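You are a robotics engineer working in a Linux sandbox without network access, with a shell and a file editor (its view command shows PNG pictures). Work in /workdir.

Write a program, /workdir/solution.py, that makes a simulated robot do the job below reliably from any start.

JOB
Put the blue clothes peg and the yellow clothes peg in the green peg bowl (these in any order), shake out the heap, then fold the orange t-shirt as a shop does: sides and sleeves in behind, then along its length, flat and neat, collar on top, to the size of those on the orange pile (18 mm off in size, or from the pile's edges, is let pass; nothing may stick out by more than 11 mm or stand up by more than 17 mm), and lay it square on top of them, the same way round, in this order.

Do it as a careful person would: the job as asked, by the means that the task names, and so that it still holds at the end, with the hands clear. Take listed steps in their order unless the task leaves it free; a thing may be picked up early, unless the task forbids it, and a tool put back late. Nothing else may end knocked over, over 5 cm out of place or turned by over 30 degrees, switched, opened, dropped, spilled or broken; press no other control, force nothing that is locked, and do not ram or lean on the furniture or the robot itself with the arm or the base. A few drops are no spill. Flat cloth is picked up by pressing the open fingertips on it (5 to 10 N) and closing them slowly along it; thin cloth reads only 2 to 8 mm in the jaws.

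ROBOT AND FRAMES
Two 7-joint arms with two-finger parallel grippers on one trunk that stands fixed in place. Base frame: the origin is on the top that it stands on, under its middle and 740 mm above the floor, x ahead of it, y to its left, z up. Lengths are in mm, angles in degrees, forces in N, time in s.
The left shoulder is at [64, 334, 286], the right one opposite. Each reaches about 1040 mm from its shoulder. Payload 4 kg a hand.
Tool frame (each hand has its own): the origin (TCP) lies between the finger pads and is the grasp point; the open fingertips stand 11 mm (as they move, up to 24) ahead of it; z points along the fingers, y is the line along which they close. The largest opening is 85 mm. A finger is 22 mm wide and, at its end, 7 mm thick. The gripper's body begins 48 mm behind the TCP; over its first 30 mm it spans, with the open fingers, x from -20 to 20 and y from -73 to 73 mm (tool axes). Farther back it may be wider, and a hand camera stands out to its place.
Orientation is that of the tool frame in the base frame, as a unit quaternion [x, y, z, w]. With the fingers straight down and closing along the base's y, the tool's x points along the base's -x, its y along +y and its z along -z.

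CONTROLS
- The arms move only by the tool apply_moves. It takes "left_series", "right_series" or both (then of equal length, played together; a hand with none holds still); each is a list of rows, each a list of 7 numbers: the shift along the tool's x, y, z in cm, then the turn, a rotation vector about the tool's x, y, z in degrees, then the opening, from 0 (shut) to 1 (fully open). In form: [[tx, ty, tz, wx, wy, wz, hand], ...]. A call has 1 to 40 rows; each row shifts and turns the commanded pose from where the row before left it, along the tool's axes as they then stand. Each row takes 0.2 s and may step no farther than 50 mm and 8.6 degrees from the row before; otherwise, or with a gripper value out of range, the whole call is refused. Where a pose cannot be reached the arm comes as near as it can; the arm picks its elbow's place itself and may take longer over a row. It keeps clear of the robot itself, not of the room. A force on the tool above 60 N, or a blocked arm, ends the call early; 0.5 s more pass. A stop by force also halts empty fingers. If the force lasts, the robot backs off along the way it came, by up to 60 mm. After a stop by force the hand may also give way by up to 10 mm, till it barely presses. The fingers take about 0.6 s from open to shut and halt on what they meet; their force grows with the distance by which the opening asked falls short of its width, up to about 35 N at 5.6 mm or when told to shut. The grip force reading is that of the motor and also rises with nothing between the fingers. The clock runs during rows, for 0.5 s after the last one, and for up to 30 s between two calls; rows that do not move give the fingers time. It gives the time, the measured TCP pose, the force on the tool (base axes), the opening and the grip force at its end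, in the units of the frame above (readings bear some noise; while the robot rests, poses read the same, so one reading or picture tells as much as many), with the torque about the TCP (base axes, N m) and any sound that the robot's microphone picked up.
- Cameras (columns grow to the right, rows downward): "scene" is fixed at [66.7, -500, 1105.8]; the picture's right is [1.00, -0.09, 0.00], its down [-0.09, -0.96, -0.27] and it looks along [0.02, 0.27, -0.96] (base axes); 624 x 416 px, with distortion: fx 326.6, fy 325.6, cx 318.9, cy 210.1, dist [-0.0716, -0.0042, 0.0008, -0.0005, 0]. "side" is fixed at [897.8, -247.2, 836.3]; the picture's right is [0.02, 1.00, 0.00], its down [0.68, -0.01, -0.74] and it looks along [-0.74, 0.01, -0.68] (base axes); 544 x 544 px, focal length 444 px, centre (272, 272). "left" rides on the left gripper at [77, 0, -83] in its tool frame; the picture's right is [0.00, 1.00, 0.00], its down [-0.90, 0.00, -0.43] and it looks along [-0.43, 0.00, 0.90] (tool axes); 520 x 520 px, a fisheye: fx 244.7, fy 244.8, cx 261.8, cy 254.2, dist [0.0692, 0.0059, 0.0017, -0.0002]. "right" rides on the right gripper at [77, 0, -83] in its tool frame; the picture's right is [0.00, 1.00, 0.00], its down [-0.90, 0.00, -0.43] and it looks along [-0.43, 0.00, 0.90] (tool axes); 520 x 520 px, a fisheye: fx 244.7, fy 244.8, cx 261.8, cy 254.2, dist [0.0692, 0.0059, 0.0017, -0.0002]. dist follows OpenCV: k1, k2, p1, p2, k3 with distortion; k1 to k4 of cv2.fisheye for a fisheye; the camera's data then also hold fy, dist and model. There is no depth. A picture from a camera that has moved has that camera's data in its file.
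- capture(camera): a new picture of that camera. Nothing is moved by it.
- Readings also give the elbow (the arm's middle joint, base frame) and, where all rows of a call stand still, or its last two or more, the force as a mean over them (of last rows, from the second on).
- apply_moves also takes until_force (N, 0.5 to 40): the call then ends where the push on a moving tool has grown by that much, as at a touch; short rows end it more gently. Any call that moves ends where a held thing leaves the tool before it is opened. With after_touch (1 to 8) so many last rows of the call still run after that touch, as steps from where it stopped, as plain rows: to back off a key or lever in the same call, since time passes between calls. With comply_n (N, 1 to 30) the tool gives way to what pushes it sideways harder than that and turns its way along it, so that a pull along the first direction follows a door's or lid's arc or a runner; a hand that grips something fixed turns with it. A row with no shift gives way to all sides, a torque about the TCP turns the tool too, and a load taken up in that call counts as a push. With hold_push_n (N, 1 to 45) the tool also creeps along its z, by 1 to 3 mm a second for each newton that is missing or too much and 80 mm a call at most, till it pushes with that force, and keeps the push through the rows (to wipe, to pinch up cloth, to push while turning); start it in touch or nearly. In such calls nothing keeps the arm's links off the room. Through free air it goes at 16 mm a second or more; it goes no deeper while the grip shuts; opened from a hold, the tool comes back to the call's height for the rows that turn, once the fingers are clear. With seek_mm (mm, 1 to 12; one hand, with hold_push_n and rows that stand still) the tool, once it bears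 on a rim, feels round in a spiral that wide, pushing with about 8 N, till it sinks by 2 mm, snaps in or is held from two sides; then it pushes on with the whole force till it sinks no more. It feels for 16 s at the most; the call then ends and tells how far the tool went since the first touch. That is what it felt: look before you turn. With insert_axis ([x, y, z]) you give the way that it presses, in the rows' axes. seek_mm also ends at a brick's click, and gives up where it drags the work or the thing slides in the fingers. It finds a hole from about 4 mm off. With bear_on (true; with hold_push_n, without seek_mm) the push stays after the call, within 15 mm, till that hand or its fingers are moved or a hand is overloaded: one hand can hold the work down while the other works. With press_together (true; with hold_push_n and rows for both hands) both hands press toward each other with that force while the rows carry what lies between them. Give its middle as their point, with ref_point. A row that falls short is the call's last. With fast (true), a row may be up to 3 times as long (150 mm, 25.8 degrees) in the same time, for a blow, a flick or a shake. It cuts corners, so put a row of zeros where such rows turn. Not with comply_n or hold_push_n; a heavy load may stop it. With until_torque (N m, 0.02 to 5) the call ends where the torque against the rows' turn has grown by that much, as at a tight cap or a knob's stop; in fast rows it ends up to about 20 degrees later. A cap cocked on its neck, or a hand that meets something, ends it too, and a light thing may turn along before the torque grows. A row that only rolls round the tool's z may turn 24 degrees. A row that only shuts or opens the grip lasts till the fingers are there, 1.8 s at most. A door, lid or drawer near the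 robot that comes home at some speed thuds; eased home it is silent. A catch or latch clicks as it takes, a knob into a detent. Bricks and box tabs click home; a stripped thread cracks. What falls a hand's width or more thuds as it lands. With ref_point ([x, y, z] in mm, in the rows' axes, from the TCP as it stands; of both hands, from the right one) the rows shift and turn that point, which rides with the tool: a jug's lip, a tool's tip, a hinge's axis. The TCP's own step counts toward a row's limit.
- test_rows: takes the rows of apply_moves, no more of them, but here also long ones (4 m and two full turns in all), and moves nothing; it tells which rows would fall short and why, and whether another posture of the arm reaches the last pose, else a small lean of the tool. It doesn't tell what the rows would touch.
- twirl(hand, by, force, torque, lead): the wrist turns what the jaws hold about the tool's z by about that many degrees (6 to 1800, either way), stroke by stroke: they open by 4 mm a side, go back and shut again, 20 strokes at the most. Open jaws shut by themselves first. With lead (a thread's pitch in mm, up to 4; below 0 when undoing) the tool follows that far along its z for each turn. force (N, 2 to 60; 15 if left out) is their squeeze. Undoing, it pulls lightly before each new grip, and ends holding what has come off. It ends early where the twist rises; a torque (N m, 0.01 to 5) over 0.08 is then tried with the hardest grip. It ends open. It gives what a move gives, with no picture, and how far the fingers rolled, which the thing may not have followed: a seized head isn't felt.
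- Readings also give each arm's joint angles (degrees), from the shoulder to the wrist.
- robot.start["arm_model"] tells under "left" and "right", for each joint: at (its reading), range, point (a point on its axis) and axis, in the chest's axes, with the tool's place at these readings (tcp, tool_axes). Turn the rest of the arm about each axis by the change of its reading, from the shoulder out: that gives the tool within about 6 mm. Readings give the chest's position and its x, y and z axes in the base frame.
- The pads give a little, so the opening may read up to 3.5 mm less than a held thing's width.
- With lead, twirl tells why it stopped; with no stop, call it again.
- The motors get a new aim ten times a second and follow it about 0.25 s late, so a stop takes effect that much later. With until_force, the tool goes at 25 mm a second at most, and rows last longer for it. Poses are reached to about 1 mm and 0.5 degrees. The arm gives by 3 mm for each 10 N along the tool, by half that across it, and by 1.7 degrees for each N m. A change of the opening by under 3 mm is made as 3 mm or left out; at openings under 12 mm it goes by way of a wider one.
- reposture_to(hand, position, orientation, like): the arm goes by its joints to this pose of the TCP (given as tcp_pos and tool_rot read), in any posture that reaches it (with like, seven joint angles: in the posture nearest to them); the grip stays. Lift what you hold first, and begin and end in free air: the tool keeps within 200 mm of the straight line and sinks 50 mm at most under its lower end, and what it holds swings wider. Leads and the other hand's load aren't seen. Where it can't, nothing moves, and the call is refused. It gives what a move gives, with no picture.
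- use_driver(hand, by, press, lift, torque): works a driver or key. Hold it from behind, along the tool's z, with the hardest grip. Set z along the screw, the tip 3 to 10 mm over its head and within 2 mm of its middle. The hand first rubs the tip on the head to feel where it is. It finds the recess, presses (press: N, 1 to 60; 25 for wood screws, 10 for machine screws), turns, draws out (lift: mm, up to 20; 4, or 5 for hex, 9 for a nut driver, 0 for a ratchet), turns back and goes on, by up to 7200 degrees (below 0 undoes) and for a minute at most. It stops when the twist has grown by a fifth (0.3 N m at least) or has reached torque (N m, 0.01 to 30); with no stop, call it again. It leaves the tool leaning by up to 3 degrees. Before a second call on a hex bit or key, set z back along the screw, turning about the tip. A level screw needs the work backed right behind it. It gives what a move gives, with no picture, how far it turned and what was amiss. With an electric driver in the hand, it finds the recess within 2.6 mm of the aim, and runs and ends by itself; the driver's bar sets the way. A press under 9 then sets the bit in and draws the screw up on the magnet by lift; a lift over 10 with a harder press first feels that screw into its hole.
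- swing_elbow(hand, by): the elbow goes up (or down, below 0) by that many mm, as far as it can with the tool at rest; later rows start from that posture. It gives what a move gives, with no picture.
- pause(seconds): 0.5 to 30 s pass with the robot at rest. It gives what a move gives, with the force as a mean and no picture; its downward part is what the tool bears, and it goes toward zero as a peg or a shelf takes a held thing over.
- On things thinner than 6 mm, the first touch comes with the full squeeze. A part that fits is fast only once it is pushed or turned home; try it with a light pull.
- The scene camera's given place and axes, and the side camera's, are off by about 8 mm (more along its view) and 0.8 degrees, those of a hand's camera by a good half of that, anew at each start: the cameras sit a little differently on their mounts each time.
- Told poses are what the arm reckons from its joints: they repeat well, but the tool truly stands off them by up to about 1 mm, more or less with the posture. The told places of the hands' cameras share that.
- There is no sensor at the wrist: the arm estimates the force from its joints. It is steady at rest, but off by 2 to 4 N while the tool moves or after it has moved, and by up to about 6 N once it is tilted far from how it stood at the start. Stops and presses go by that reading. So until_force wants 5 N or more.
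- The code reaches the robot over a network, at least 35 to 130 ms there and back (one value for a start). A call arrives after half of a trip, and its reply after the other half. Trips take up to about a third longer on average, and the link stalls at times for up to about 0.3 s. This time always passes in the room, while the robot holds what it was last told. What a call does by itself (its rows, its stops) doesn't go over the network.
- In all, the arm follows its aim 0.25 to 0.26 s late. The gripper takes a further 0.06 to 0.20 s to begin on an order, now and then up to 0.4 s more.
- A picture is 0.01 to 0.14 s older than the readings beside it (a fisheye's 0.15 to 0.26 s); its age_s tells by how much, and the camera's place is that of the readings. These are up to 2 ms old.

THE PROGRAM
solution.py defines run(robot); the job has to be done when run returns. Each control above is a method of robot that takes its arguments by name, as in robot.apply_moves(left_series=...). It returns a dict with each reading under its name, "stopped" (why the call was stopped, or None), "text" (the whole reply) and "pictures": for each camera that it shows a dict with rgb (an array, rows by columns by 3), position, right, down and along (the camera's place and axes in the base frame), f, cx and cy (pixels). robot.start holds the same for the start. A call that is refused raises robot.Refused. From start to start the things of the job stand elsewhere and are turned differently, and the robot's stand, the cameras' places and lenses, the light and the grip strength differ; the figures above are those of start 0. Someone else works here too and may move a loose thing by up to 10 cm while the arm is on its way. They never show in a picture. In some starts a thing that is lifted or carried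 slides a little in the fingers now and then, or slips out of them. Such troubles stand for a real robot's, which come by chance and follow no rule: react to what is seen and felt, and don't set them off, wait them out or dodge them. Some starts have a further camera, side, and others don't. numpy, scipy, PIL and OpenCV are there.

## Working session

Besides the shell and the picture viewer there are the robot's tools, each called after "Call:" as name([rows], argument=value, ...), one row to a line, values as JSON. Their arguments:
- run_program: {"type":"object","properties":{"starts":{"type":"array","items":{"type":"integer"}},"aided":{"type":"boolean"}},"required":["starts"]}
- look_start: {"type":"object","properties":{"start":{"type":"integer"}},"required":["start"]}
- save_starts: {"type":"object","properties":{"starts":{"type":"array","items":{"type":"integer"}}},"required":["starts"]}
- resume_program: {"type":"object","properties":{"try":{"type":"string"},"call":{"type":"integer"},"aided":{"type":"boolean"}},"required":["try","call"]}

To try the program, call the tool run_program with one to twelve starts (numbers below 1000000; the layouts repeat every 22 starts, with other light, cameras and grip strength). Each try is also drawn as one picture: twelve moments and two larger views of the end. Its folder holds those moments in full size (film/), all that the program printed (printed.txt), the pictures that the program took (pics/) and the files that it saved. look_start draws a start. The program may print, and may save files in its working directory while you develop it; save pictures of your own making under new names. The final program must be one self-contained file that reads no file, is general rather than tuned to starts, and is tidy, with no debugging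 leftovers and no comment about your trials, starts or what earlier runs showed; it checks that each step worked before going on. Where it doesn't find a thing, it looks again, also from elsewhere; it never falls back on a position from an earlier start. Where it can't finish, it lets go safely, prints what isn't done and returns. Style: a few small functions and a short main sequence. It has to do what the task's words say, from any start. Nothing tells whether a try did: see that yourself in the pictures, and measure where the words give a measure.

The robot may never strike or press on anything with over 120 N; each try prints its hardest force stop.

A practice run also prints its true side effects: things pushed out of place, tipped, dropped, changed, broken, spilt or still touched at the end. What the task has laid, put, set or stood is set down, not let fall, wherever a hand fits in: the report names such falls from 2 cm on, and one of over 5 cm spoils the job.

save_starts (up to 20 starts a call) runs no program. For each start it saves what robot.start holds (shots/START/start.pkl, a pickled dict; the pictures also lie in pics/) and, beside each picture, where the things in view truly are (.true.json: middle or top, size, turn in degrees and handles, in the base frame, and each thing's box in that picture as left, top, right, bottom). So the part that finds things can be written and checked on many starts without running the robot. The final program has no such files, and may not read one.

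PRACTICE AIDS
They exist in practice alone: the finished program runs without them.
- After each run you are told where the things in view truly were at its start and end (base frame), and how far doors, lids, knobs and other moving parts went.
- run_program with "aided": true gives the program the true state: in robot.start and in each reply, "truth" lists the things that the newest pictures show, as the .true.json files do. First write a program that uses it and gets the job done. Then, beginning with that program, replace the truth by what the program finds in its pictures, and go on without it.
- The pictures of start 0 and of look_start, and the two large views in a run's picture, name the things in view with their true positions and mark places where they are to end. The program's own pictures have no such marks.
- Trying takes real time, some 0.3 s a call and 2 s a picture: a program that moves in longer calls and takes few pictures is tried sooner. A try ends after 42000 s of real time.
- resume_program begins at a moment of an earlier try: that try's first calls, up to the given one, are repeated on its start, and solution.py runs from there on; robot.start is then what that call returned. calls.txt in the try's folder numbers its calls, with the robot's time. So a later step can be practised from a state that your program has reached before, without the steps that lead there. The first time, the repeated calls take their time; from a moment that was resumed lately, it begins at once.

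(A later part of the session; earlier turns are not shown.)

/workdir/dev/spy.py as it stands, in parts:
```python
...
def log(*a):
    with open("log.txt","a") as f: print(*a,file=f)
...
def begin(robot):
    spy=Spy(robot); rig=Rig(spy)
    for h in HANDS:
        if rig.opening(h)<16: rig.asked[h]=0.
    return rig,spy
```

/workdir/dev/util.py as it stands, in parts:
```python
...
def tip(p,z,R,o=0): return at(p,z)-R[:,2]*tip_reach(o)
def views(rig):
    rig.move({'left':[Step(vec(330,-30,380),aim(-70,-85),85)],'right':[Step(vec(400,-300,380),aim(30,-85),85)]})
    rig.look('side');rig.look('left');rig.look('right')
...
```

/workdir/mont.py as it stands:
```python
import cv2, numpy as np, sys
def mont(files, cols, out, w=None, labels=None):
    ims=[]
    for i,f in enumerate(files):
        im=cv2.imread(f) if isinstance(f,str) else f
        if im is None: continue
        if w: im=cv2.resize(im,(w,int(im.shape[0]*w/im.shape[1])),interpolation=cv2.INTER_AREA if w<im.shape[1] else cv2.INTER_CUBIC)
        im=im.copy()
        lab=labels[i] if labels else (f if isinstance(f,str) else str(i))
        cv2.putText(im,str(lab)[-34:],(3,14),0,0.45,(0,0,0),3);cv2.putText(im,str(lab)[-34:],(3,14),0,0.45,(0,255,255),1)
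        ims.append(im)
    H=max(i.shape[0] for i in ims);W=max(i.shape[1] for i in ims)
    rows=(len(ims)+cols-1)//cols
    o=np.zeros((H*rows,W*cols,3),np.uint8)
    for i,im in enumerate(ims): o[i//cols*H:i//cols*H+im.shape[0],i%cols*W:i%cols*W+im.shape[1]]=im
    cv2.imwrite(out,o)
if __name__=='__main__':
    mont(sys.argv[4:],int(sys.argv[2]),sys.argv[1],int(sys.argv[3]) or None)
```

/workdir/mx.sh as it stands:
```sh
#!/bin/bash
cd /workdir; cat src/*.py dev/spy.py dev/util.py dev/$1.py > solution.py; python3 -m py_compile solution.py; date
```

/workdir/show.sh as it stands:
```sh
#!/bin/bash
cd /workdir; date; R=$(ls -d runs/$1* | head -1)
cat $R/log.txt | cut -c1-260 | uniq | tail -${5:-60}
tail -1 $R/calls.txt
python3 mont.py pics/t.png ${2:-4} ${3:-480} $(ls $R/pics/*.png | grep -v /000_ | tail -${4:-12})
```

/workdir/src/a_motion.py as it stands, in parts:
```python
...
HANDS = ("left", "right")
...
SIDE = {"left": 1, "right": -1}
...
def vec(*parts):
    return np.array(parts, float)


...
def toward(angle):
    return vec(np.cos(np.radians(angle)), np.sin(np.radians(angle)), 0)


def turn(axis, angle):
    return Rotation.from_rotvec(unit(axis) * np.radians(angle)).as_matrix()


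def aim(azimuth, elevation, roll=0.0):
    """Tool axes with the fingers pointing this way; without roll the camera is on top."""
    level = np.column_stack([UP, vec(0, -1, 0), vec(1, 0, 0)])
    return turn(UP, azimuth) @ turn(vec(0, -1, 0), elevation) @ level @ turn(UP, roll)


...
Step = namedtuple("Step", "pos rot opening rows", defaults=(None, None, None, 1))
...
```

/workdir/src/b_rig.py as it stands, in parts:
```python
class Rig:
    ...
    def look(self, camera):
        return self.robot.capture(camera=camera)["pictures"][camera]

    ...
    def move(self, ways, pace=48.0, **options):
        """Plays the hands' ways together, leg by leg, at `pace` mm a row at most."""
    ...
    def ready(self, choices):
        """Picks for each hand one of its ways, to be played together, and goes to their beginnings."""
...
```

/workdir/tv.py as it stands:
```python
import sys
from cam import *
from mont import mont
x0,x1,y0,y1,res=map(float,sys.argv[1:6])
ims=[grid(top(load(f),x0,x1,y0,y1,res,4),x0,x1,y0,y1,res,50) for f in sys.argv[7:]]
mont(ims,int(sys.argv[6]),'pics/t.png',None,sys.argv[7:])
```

```bash
cd /workdir && ./show.sh 021 3 480 12 40;  ./py tv.py 120 560 -430 170 0.8 2 $(ls runs/021*/pics/1*_{left,right}.png | sort | tail -4)
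```

```text
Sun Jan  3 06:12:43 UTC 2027
      T [[180,-351,10],[491,-358,8],[569,-25,-48],[171,-3,1]] neck [372,88,2] open 0.88 top 25.0
1 [191|1] apply   L[465,67,81] o40.3 F[0,1,-1] q[24,40,-14,96,12,46,47] R[438,-334,82] o40.0 F[0,-1,2] q[-22,33,-29,116,26,37,66]
2 [192|7] apply   L[466,66,25] o40.3 F[-1,1,4] q[25,46,-12,98,14,38,45] R[437,-336,26] o40.3 F[-1,-2,7] q[-17,39,-23,119,32,27,61]
      T [[180,-351,9],[489,-356,16],[569,-25,-48],[171,-3,1]] neck [373,88,2] open 0.88 top 25.0
3 [194|22] apply   L[467,65,26] o4.0 F[1,-1,6] q[25,45,-12,98,14,38,45] R[436,-335,27] o4.0 F[-2,-1,14] q[-17,39,-22,119,32,27,60]
      T [[190,-352,11],[473,-358,13],[570,-10,-44],[173,0,1]] neck [392,87,2] open 0.84 top 29.0
4 [197|56] apply   L[477,69,28] o4.0 F[-1,0,4] q[24,46,-12,96,13,39,47] R[449,-337,28] o3.7 F[-4,-1,14] q[-18,40,-23,117,32,29,61]
      T [[190,-348,11],[418,-355,2],[339,3,1],[174,1,1]] neck [401,93,2] open 0.72 top 31.0
5 [200|79] apply   L[486,66,83] o40.0 F[1,0,-1] q[23,41,-13,93,12,48,49] R[457,-335,81] o39.7 F[-1,-2,1] q[-21,35,-29,113,26,38,66]
      T [[189,-348,11],[404,-353,2],[338,1,1],[174,1,1]] neck [399,94,2] open 0.72 top 31.0
6 [203|81] apply   L[331,-31,379] o85.2 F[0,0,-1] q[40,16,-16,75,3,85,14] R[400,-300,380] o85.2 F[-1,-1,0] q[-25,2,-28,92,-2,82,27]
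7 [203|81] captu side 
8 [203|82] captu left 
9 [203|83] captu right 
10 [206|85] apply   L[279,70,83] o40.3 F[1,0,1] q[38,27,-16,124,14,31,26] R[256,-336,83] o40.0 F[1,0,2] q[-24,24,-28,138,18,34,71]
11 [207|90] apply   L[281,70,24] o40.9 F[0,0,5] q[41,36,-11,126,18,20,22] R[259,-335,24] o41.2 F[1,-1,8] q[-14,34,-17,141,28,20,62]
      T [[189,-347,11],[404,-353,2],[338,1,1],[174,1,1]] neck [399,94,2] open 0.72 top 30.0
12 [209|105] apply   L[281,69,26] o4.0 F[0,-1,7] q[41,35,-11,126,18,19,22] R[251,-335,27] o2.8 F[-1,-1,20] q[-14,34,-17,142,28,20,61]
      T [[195,-349,11],[398,-354,2],[336,0,1],[177,9,1]] neck [386,93,2] open 0.69 top 34.0
13 [213|140] apply   L[268,73,28] o4.0 F[1,2,7] q[43,34,-10,128,18,18,21] R[249,-337,29] o2.8 F[4,-2,17] q[-15,33,-17,142,28,19,62]
      T [[279,-354,2],[398,-354,1],[333,-4,1],[397,28,7]] neck [374,94,4] open 0.54 top 26.0
14 [216|168] apply   L[259,70,81] o40.0 F[1,1,1] q[40,26,-16,126,14,29,24] R[233,-335,79] o40.0 F[1,-2,1] q[-24,23,-28,142,19,31,69]
      T [[294,-353,2],[398,-354,2],[332,-4,1],[397,28,6]] neck [378,94,2] open 0.54 top 28.0
15 [219|169] apply   L[330,-31,380] o85.2 F[0,1,0] q[39,16,-18,75,4,85,13] R[400,-299,380] o85.2 F[0,-1,0] q[-27,1,-31,92,-2,82,27]
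16 [219|170] captu side 
17 [219|170] captu left 
18 [219|171] captu right 
112 218.7 s capture
```

View /workdir/pics/t.png

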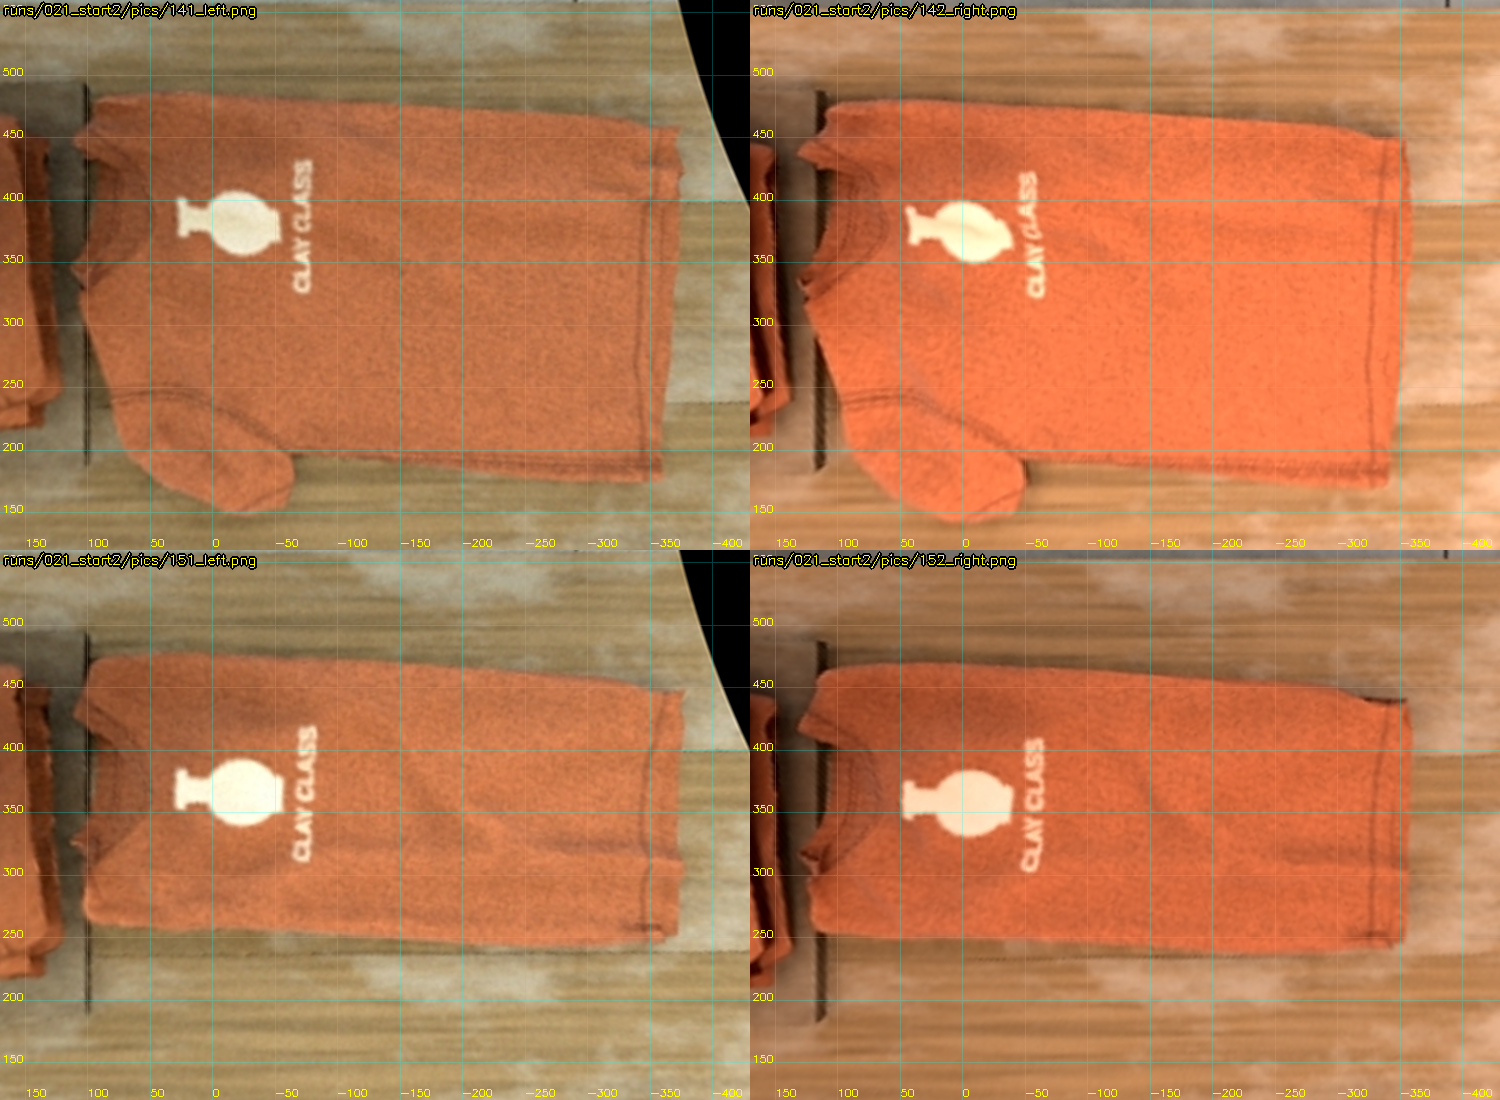

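```bash
cd /workdir && cat > dev/e10.py <<'E'
def pair(c,z,az,half,tilt=0,o=0):
    """hands on the fold line; az = direction in which the fold leads"""
    out={}
    for h in HANDS:
        R=turn(toward(az+90),tilt)@aim(az+90,-90)
        out[h]=Step(tip(vec(*c,0)+SIDE[h]*half*toward(az+90),z,R,o),R,o)
    return out
def ways(*ps): return {h:[p[h] for p in ps] for h in HANDS}
def run(robot):
    rig,spy=begin(robot)
    c=(358,-127);az=-93
    W=ways(pair(c,70,az,90,0,44),pair(c,12,az,90,0,44),pair(c,2,az,90,0,44),pair(c,2,az,90,0,0),pair(c,250,az,91),pair((330,50),330,-45,91,5),pair((225,219),310,1,91,20),pair((440,223),85,1,91,20),pair((462,223),62,1,91,20))
    w=rig.ready({'left':[W['left']],'right':[W['right']]})
    rig.move({h:w[h][1:3] for h in w})
    rig.move({h:w[h][3:4]+[Step(rows=2)] for h in w})
    rig.look('side');rig.look('left');rig.look('right')
    rig.move({h:w[h][4:5] for h in w},pace=30)
    rig.look('side');rig.look('left');rig.look('right')
    rig.move({h:w[h][5:7] for h in w},pace=30)
    rig.look('side');rig.look('left');rig.look('right')
    rig.move({h:w[h][7:] for h in w},pace=30)
    rig.look('side');rig.look('left');rig.look('right')
    rig.move(ways(pair((466,223),66,1,91,20,36),pair((490,223),120,1,91,20,40)),pace=15)
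    rig.move({'left':[Step(vec(400,380,280),aim(-60,-80),85)],'right':[Step(vec(340,0,220),aim(70,-60),85)]})
    rig.look('side');rig.look('left');rig.look('right')
    log(spy.things)
E
./mx.sh e10
```

```text
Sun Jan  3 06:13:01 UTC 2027
```

Call:
resume_program(try="021_start2", call=112, aided=true)

```text
start 2: the program ran to its end; ended at 247 s after 24 calls; force stops 0; side effects: pile board was pushed out of place; picture: runs/022_start2/film.png
truly, at the start (base frame, mm): blue clothes peg middle [363.0, 19.0, 20.0], turned 83.0 degrees; green peg bowl middle [260.0, 8.0, 32.0], turned -84.0 degrees; yellow clothes peg middle [423.0, 24.0, 20.0], turned 107.0 degrees; orange t-shirt middle [141.0, -650.0, 35.0], its own corners (two of the hem, then the upper outer ends) [[221.0, -653.0, 2.0], [145.0, -674.0, 2.0], [122.0, -551.0, 1.0], [203.0, -721.0, 3.0]], the middle of its top edge [47.0, -601.0, 2.0], 18% lying open; folded orange t-shirt middle [344.0, -175.0, 43.0], turned 96.0 degrees; folded orange t-shirt middle [340.0, -182.0, 22.0], turned 93.0 degrees; shirt board middle [333.0, -109.0, 6.0], turned 95.0 degrees
truly, at the end (base frame, mm): blue clothes peg middle [381.0, 414.0, 20.0], turned 78.0 degrees; green peg bowl middle [278.0, 410.0, 32.0], turned -89.0 degrees; yellow clothes peg middle [441.0, 413.0, 20.0], turned 102.0 degrees; orange t-shirt middle [371.0, 218.0, 65.0], its own corners (two of the hem, then the upper outer ends) [[264.0, 125.0, 60.0], [280.0, 334.0, 39.0], [337.0, 243.0, 65.0], [327.0, 223.0, 59.0]], the middle of its top edge [258.0, 221.0, 55.0], 31% lying open; folded orange t-shirt middle [346.0, 222.0, 43.0], turned 91.0 degrees; folded orange t-shirt middle [340.0, 215.0,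 22.0], turned 88.0 degrees; shirt board middle [341.0, 289.0, 6.0], turned 90.0 degrees
```

```bash
cd /workdir && ./show.sh 022 3 480 15 40
```

```text
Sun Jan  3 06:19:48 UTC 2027
1 [222|2] apply   L[448,-132,93] o44.0 F[1,1,0] q[50,51,0,67,0,62,-47]
2 [226|5] repos   R[268,-123,92] o85.2 F[1,0,1] q[43,20,-2,132,1,28,-48]
3 [228|11] apply   L[448,-132,26] o44.3 F[1,0,5] q[50,56,0,70,0,54,-47] R[268,-122,26] o44.3 F[1,-2,9] q[45,32,0,135,2,13,-50]
      T [[290,-351,2],[399,-353,2],[332,-4,1],[397,27,6]] neck [378,94,2] open 0.54 top 27.0
4 [229|31] apply   L[449,-132,28] o6.8 F[1,1,7] q[50,56,0,70,0,54,-47] R[269,-122,29] o5.6 F[0,-1,14] q[44,32,-1,135,2,13,-50]
      T [[282,-334,2],[406,-334,2],[331,-17,1],[398,12,6]] neck [377,78,2] open 0.51 top 29.0
5 [229|32] captu side 
6 [229|33] captu left 
7 [229|35] captu right 
8 [233|68] apply   L[447,-132,271] o5.9 F[1,1,0] q[50,43,0,49,0,88,-47] R[268,-122,270] o5.3 F[1,-1,0] q[42,1,-3,113,0,66,-48]
      T [[268,-127,31],[456,-146,30],[372,-142,91],[361,-132,87]] neck [366,-104,36] open 0.1 top 267.0
9 [233|71] captu side 
      T [[268,-131,31],[458,-147,31],[372,-146,92],[360,-137,87]] neck [365,-111,36] open 0.1 top 267.0
10 [233|72] captu left 
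      T [[268,-133,31],[458,-148,30],[372,-146,92],[360,-136,87]] neck [365,-110,36] open 0.1 top 267.0
11 [233|73] captu right 
      T [[267,-134,31],[457,-149,30],[372,-146,92],[360,-136,87]] neck [365,-108,36] open 0.11 top 267.0
12 [237|117] apply   L[232,310,334] o4.0 F[1,-1,0] q[29,-5,23,109,0,95,-97] R[235,129,332] o4.7 F[0,-2,0] q[48,34,-20,60,-7,96,24]
      T [[218,128,90],[213,323,94],[227,242,151],[225,222,149]] neck [187,227,103] open 0.11 top 331.0
13 [237|118] captu side 
      T [[218,129,90],[219,323,94],[228,242,152],[226,222,149]] neck [190,227,103] open 0.11 top 331.0
14 [237|120] captu left 
      T [[219,129,90],[225,323,94],[229,242,152],[226,223,149]] neck [194,228,102] open 0.11 top 331.0
15 [237|121] captu right 
      T [[221,129,90],[231,322,93],[232,242,152],[227,223,149]] neck [198,228,102] open 0.1 top 331.0
16 [240|187] apply   L[469,315,86] o4.0 F[-2,1,4] q[17,45,25,91,-17,70,-77] R[472,132,85] o4.7 F[-1,0,3] q[38,68,-14,36,-1,91,46]
      T [[263,126,60],[279,334,40],[336,243,65],[327,223,60]] neck [258,222,55] open 0.3 top 87.0
17 [240|188] captu side 
      T [[263,126,60],[279,335,40],[336,243,65],[327,223,60]] neck [258,222,55] open 0.3 top 87.0
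18 [240|189] captu left 
      T [[263,126,60],[279,334,40],[336,243,65],[327,223,60]] neck [258,222,55] open 0.3 top 87.0
19 [240|191] captu right 
      T [[263,126,60],[279,335,40],[337,243,65],[327,223,60]] neck [258,222,55] open 0.3 top 86.0
20 [242|205] apply   L[495,314,141] o40.9 F[0,1,0] q[16,42,26,83,-16,78,-78] R[499,133,139] o40.9 F[-1,-1,1] q[39,74,-13,13,-1,109,46]
      T [[264,125,60],[280,334,39],[337,243,65],[327,223,59]] neck [258,221,55] open 0.31 top 86.0
21 [247|207] apply   L[400,380,280] o82.8 F[1,0,-1] q[-13,5,4,108,-11,66,82] R[340,0,222] o82.8 F[1,-2,1] q[14,10,-28,124,-25,23,50]
22 [247|208] captu side 
23 [247|208] captu left 
24 [247|209] captu right 
{'blue clothes peg': {'name': 'blue clothes peg', 'centre': [381.0, 414.0, 20.0], 'size': [72.0, 18.0, 15.0], 'yaw': 78.0, 'tilt': 0, 'foot_top_z': [12.0, 27.0]}, 'green peg bowl': {'name': 'green peg bowl', 'centre': [278.0, 410.0, 32.0], 'size': [110.0, 110.
136 246.8 s capture
```

View /workdir/pics/t.png

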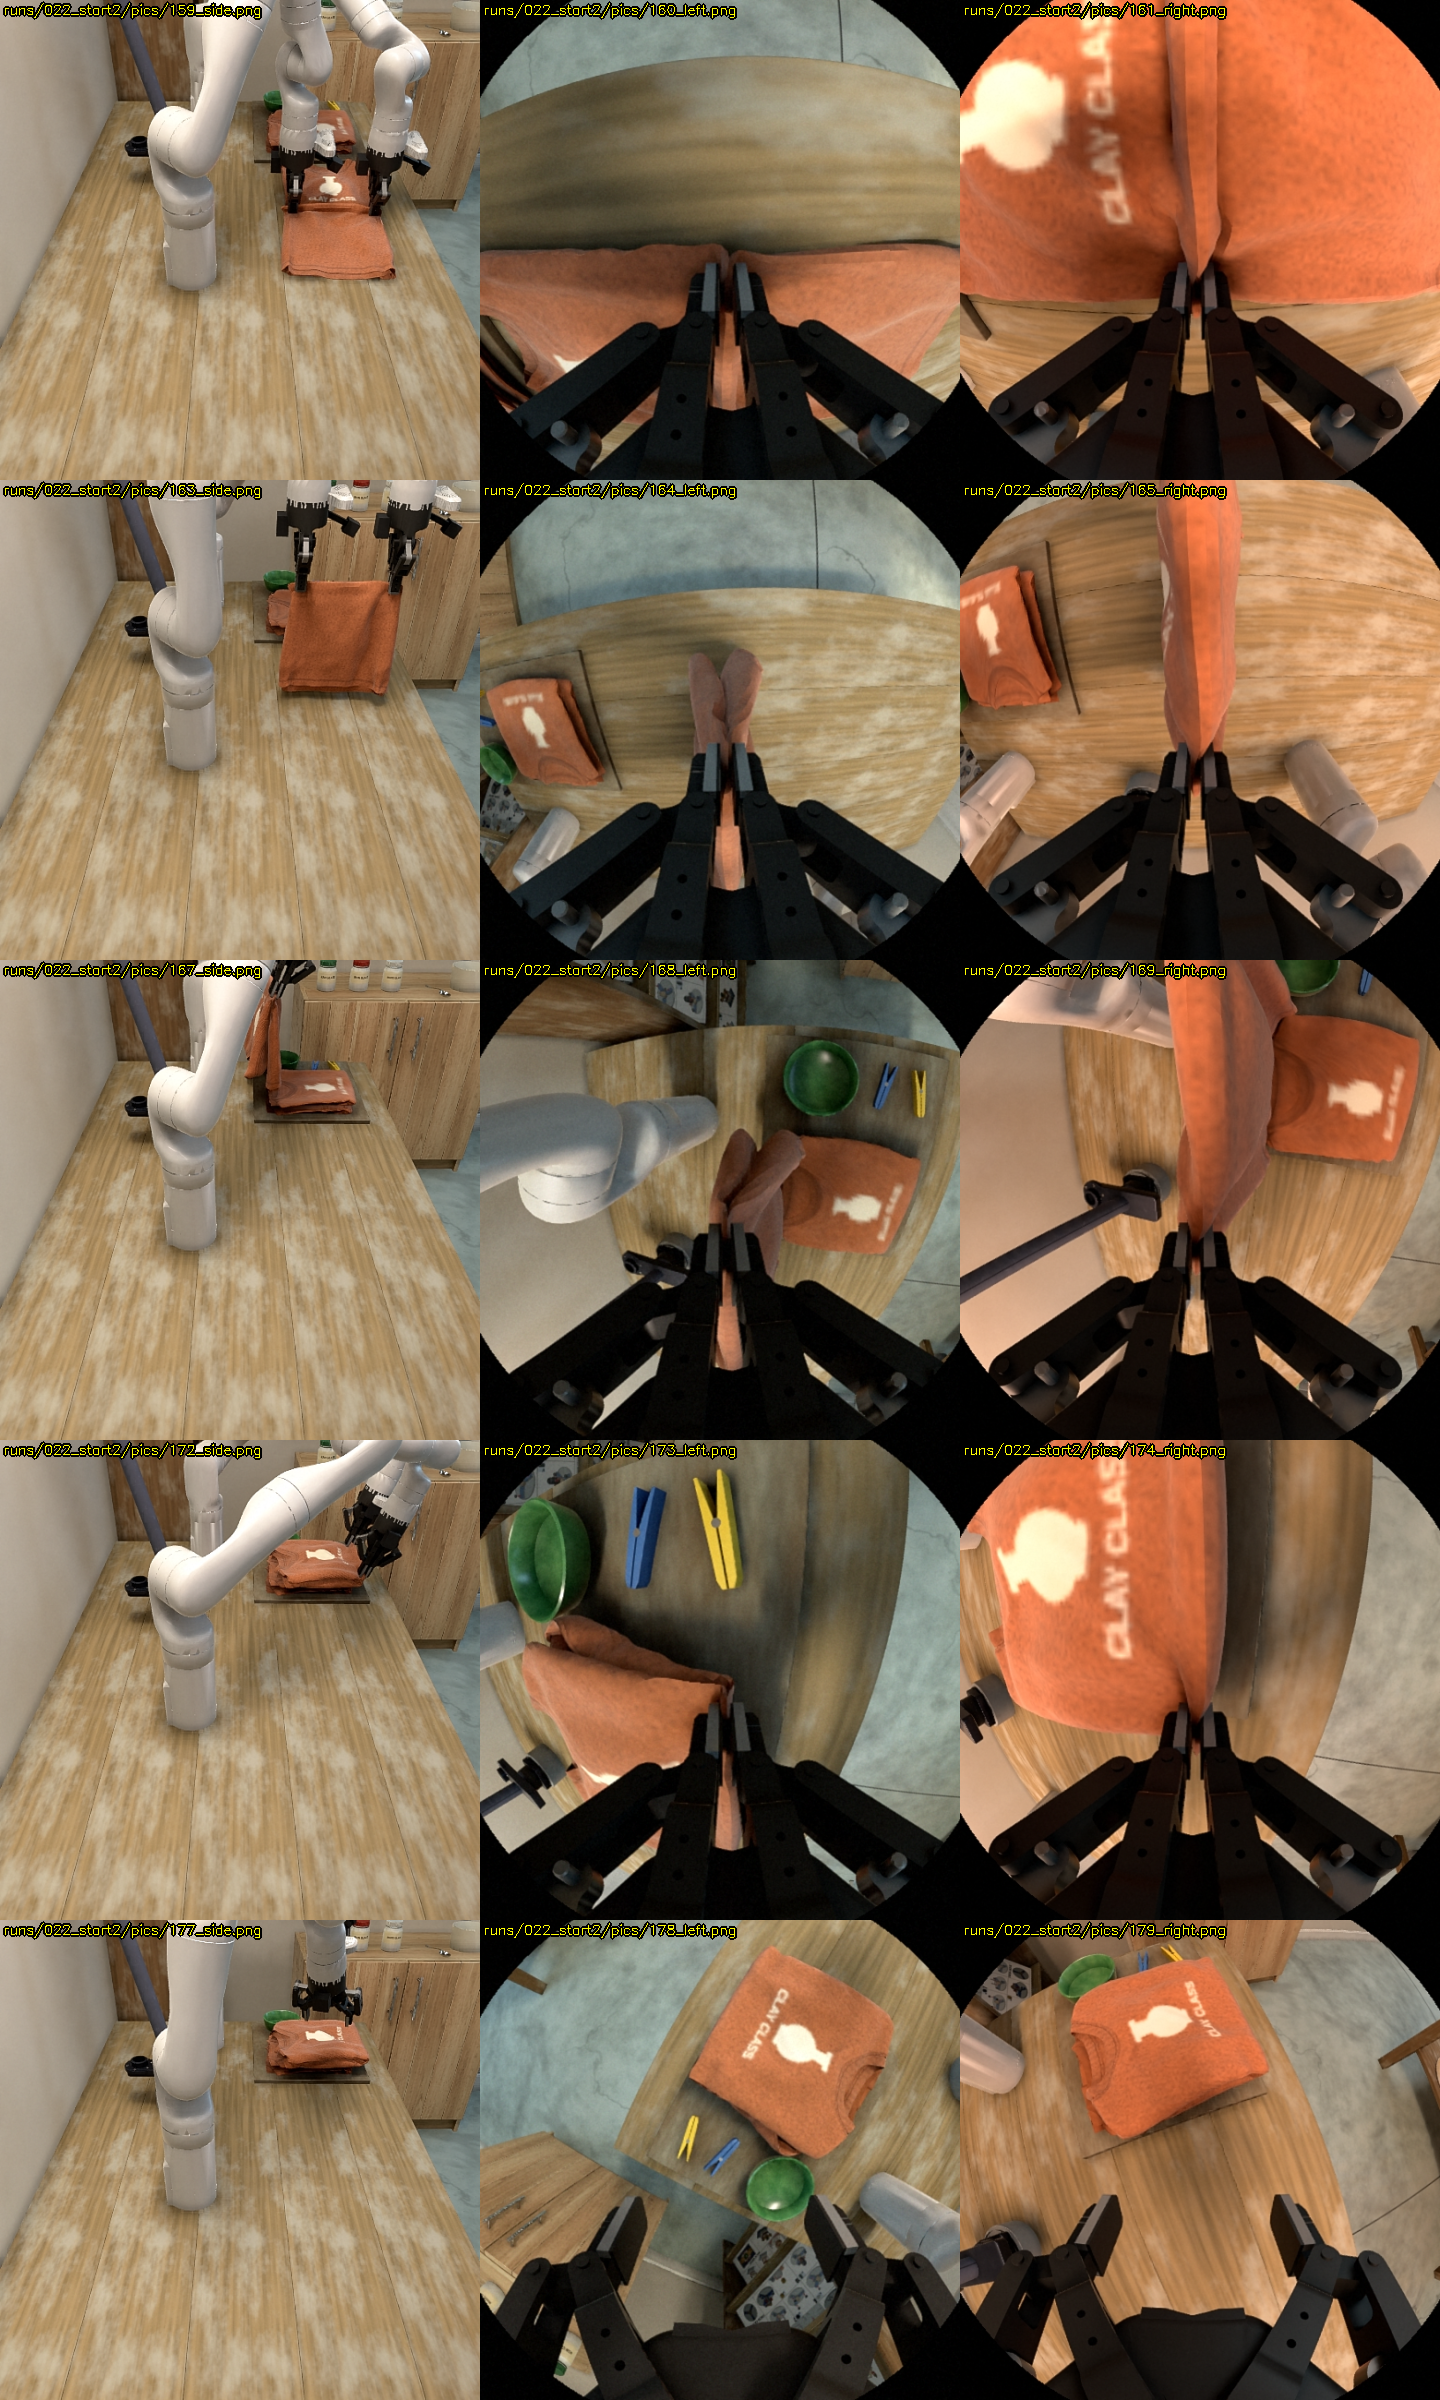

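```bash
cd /workdir && cat > /tmp/t.py <<'E'
import cv2
from mont import mont
R='runs/022_start2/pics/'
def c(f,x,y,s): 
    im=cv2.imread(R+f); k=im.shape[0]/480; x,y,s=int(x*k),int(y*k),int(s*k)
    return cv2.resize(im[max(0,y-s):y+s,max(0,x-s):x+s],(600,600),interpolation=cv2.INTER_CUBIC)
mont([c('159_side.png',335,220,80),c('163_side.png',340,150,90),c('167_side.png',280,90,90),c('177_side.png',320,130,70),c('178_left.png',310,160,130),c('179_right.png',210,150,130)],3,'pics/t.png')
E
./py /tmp/t.py
```

```text
(no output)
```

View /workdir/pics/t.png

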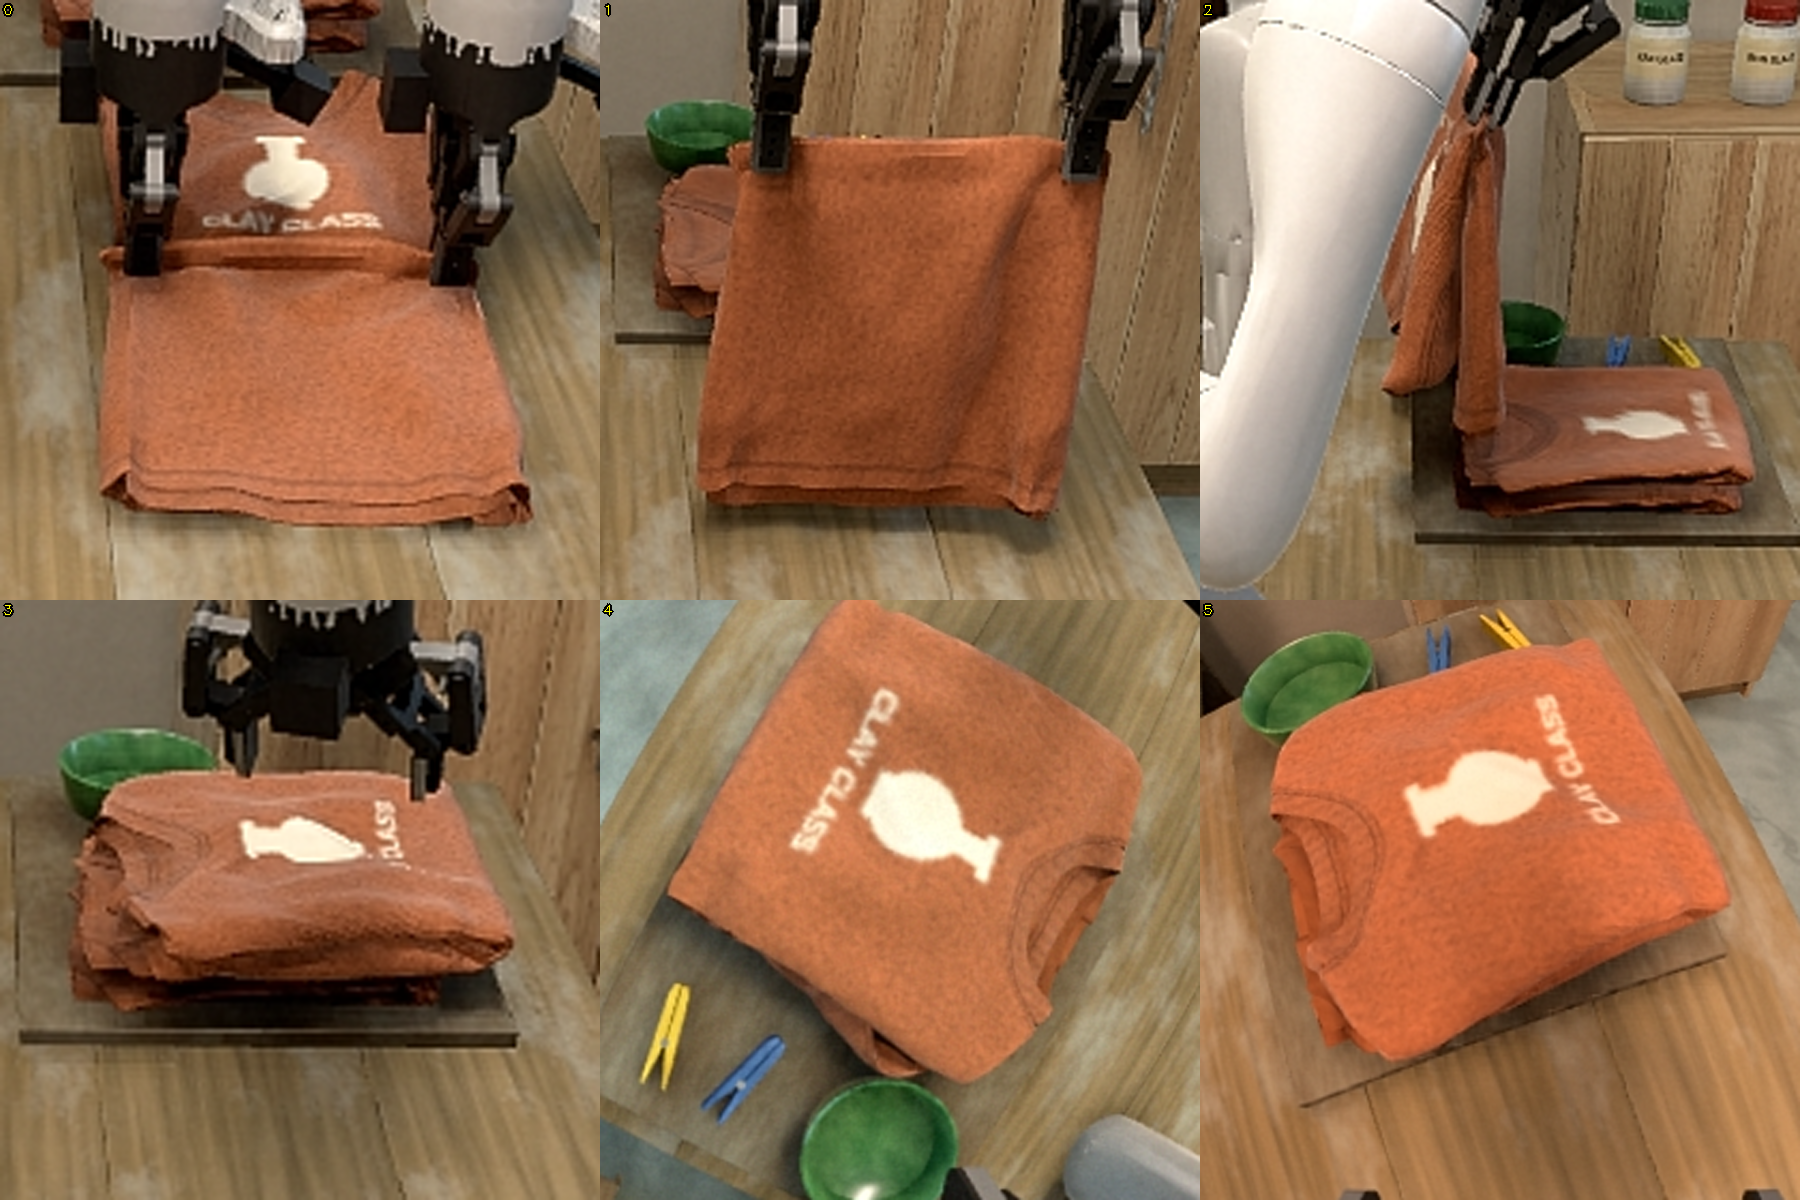

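View /workdir/runs/022_start2/film.png

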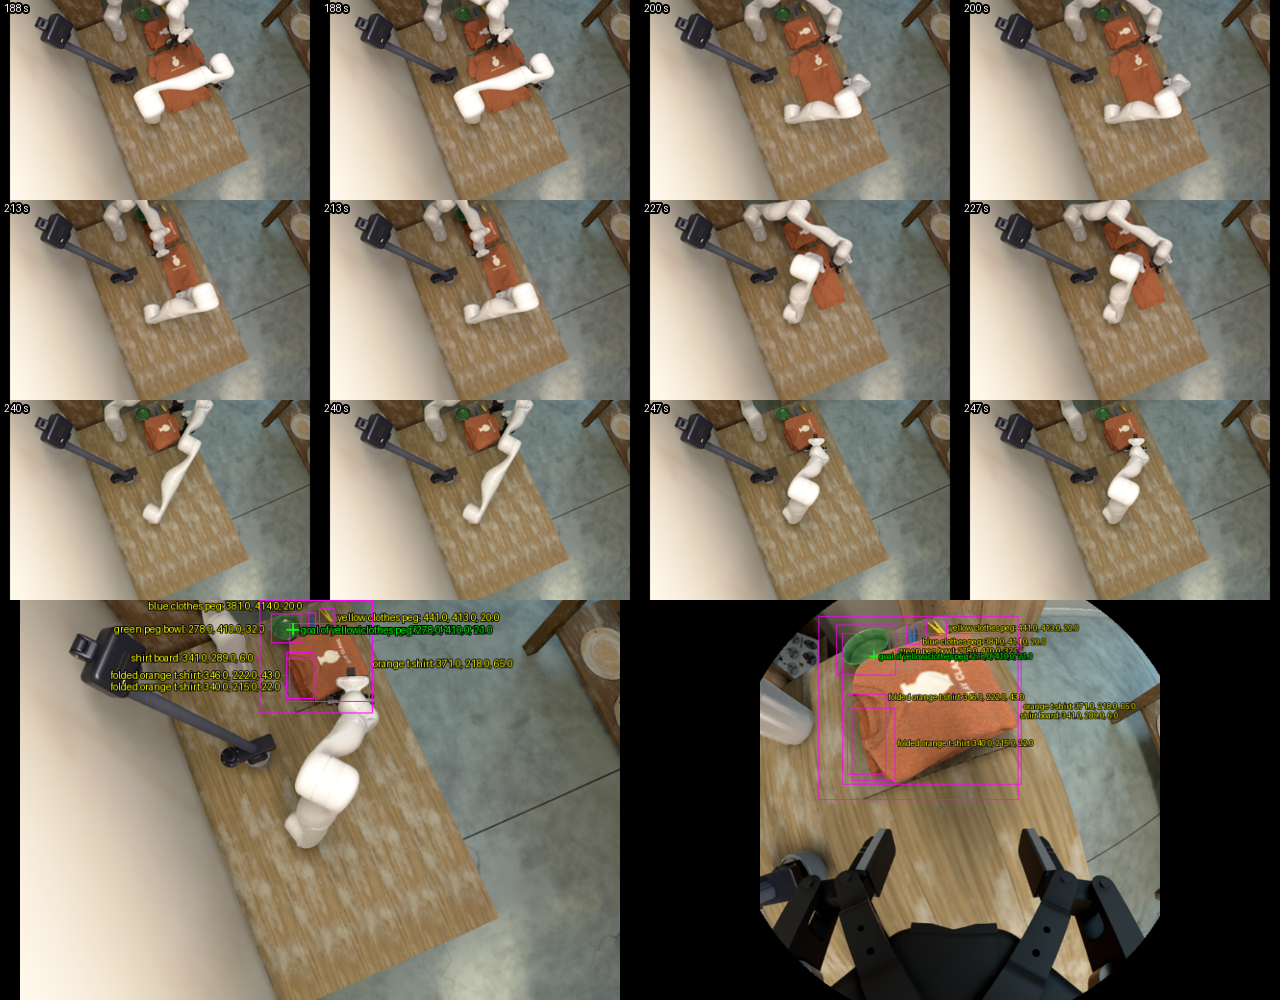

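```bash
cd /workdir && cat >> dev/util.py <<'E'
def pair(c,z,az,half,tilt=0,o=0):
    """hands on the fold line; az = direction in which the fold leads"""
    out={}
    for h in HANDS:
        R=turn(toward(az+90),tilt)@aim(az+90,-90)
        out[h]=Step(tip(vec(*c,0)+SIDE[h]*half*toward(az+90),z,R,o),R,o)
    return out
def ways(*ps): return {h:[p[h] for p in ps] for h in HANDS}
def looks(rig): rig.look('side');rig.look('left');rig.look('right')
E
sed -i "s/open {t\['lies_open'\]} top {t\['top_z'\]}\"/open {t['lies_open']} top {t['top_z']} C{I(np.array(t['corners'])[:,:2])}\"/" dev/spy.py
cat > dev/e10.py <<'E'
def run(robot):
    rig,spy=begin(robot)
    az=-93
    rig.move(ways(pair((363,-20),195,az,91)),pace=30)
    looks(rig)
    rig.move(ways(pair((358,-100),115,az,91,10)),pace=30)
    looks(rig)
    rig.move(ways(pair((353,-215),25,az,91,10),pair((350,-260),8,az,91,10)),pace=30)
    rig.move(ways(pair((350,-264),12,az,91,10,36),pair((350,-280),70,az,91,10,40)),pace=15)
    rig.move({'left':[Step(vec(450,-100,300))],'right':[Step(vec(300,-330,300))]})
    views(rig)
E
./mx.sh e10
```

```text
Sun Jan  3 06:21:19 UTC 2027
```

Call:
resume_program(try="022_start2", call=116, aided=true)

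```text
start 2: the program ran to its end; ended at 247 s after 15 calls; force stops 0; side effects: pile board was pushed out of place; picture: runs/023_start2/film.png
truly, at the start (base frame, mm): blue clothes peg middle [363.0, 19.0, 20.0], turned 83.0 degrees; green peg bowl middle [260.0, 8.0, 32.0], turned -84.0 degrees; yellow clothes peg middle [423.0, 24.0, 20.0], turned 107.0 degrees; orange t-shirt middle [141.0, -650.0, 35.0], its own corners (two of the hem, then the upper outer ends) [[221.0, -653.0, 2.0], [145.0, -674.0, 2.0], [122.0, -551.0, 1.0], [203.0, -721.0, 3.0]], the middle of its top edge [47.0, -601.0, 2.0], 18% lying open; folded orange t-shirt middle [344.0, -175.0, 43.0], turned 96.0 degrees; folded orange t-shirt middle [340.0, -182.0, 22.0], turned 93.0 degrees; shirt board middle [333.0, -109.0, 6.0], turned 95.0 degrees
truly, at the end (base frame, mm): blue clothes peg middle [381.0, 414.0, 20.0], turned 78.0 degrees; green peg bowl middle [278.0, 410.0, 32.0], turned -89.0 degrees; yellow clothes peg middle [441.0, 413.0, 20.0], turned 102.0 degrees; orange t-shirt middle [358.0, -128.0, 16.0], its own corners (two of the hem, then the upper outer ends) [[299.0, -108.0, 1.0], [417.0, -124.0, 2.0], [400.0, -87.0, 5.0], [375.0, -77.0, 1.0]], the middle of its top edge [386.0, -13.0, 2.0], 29% lying open; folded orange t-shirt middle [346.0, 221.0, 43.0], turned 91.0 degrees; folded orange t-shirt middle [340.0, 215.0, 22.0], turned 88.0 degrees
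```

```bash
cd /workdir && ./show.sh 023 3 560 15 40
```

```text
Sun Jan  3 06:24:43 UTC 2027
      T [[283,-333,2],[400,-337,2],[330,-19,1],[396,11,6]] neck [375,77,2] open 0.51 top 31.0 C[[466,67],[262,76],[231,-327],[443,-347]]
1 [232|29] apply   L[454,-25,214] o5.6 F[1,0,0] q[42,34,-1,76,0,70,-39] R[273,-15,214] o5.9 F[1,-1,1] q[53,16,-3,106,0,58,-59]
      T [[296,-87,2],[417,-93,2],[389,-46,36],[368,-37,31]] neck [373,51,2] open 0.21 top 212.0 C[[459,53],[258,57],[247,-96],[456,-115]]
2 [232|30] captu side 
      T [[296,-87,2],[417,-93,2],[388,-46,36],[368,-38,31]] neck [373,51,2] open 0.21 top 212.0 C[[459,53],[258,57],[247,-96],[456,-115]]
3 [232|31] captu left 
      T [[296,-87,2],[417,-93,2],[388,-47,36],[367,-39,31]] neck [373,51,2] open 0.21 top 212.0 C[[459,53],[258,57],[247,-96],[456,-115]]
4 [232|32] captu right 
      T [[296,-87,2],[417,-93,2],[388,-47,36],[366,-41,31]] neck [373,51,2] open 0.21 top 212.0 C[[459,53],[258,57],[247,-96],[456,-115]]
5 [235|55] apply   L[448,-109,140] o5.6 F[2,1,1] q[53,51,2,58,5,78,-50] R[266,-98,139] o5.9 F[1,1,3] q[38,12,-4,132,-12,30,-34]
      T [[297,-87,2],[417,-93,2],[392,-46,1],[364,-43,1]] neck [373,51,2] open 0.22 top 136.0 C[[463,48],[258,52],[248,-104],[467,-111]]
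6 [235|56] captu side 
7 [235|57] captu left 
8 [235|58] captu right 
9 [240|115] apply   L[444,-224,49] o5.6 F[0,1,0] q[58,75,3,23,3,91,-54] R[264,-191,67] o5.9 F[0,-2,0] q[-28,59,-86,145,79,53,-118]
      T [[298,-107,1],[416,-120,2],[397,-81,6],[373,-73,2]] neck [381,-6,2] open 0.27 top 61.0 C[[475,-22],[257,-4],[244,-188],[463,-224]]
10 [242|128] apply   L[442,-232,46] o5.6 F[1,1,2] q[58,77,3,18,3,94,-55] R[264,-196,64] o7.1 F[0,0,2] q[-29,59,-86,145,79,53,-117]
      T [[299,-108,1],[417,-124,2],[400,-88,6],[376,-79,2]] neck [386,-13,2] open 0.27 top 59.0 C[[480,-32],[262,-8],[245,-195],[461,-232]]
11 [244|138] apply   L[450,-100,300] o39.7 F[1,1,0] q[52,47,3,37,5,104,-46] R[301,-331,302] o40.3 F[1,0,1] q[-67,58,-130,114,38,97,-70]
      T [[299,-108,1],[417,-124,2],[400,-87,5],[375,-77,1]] neck [386,-13,2] open 0.29 top 44.0 C[[478,-30],[261,-8],[239,-212],[457,-242]]
12 [246|140] apply   L[330,-30,380] o85.2 F[1,0,0] q[42,16,-15,75,3,85,14] R[400,-299,380] o85.2 F[0,-2,1] q[-53,44,-116,91,42,102,-26]
13 [246|141] captu side 
14 [246|141] captu left 
15 [246|142] captu right 
131 246.7 s capture
```

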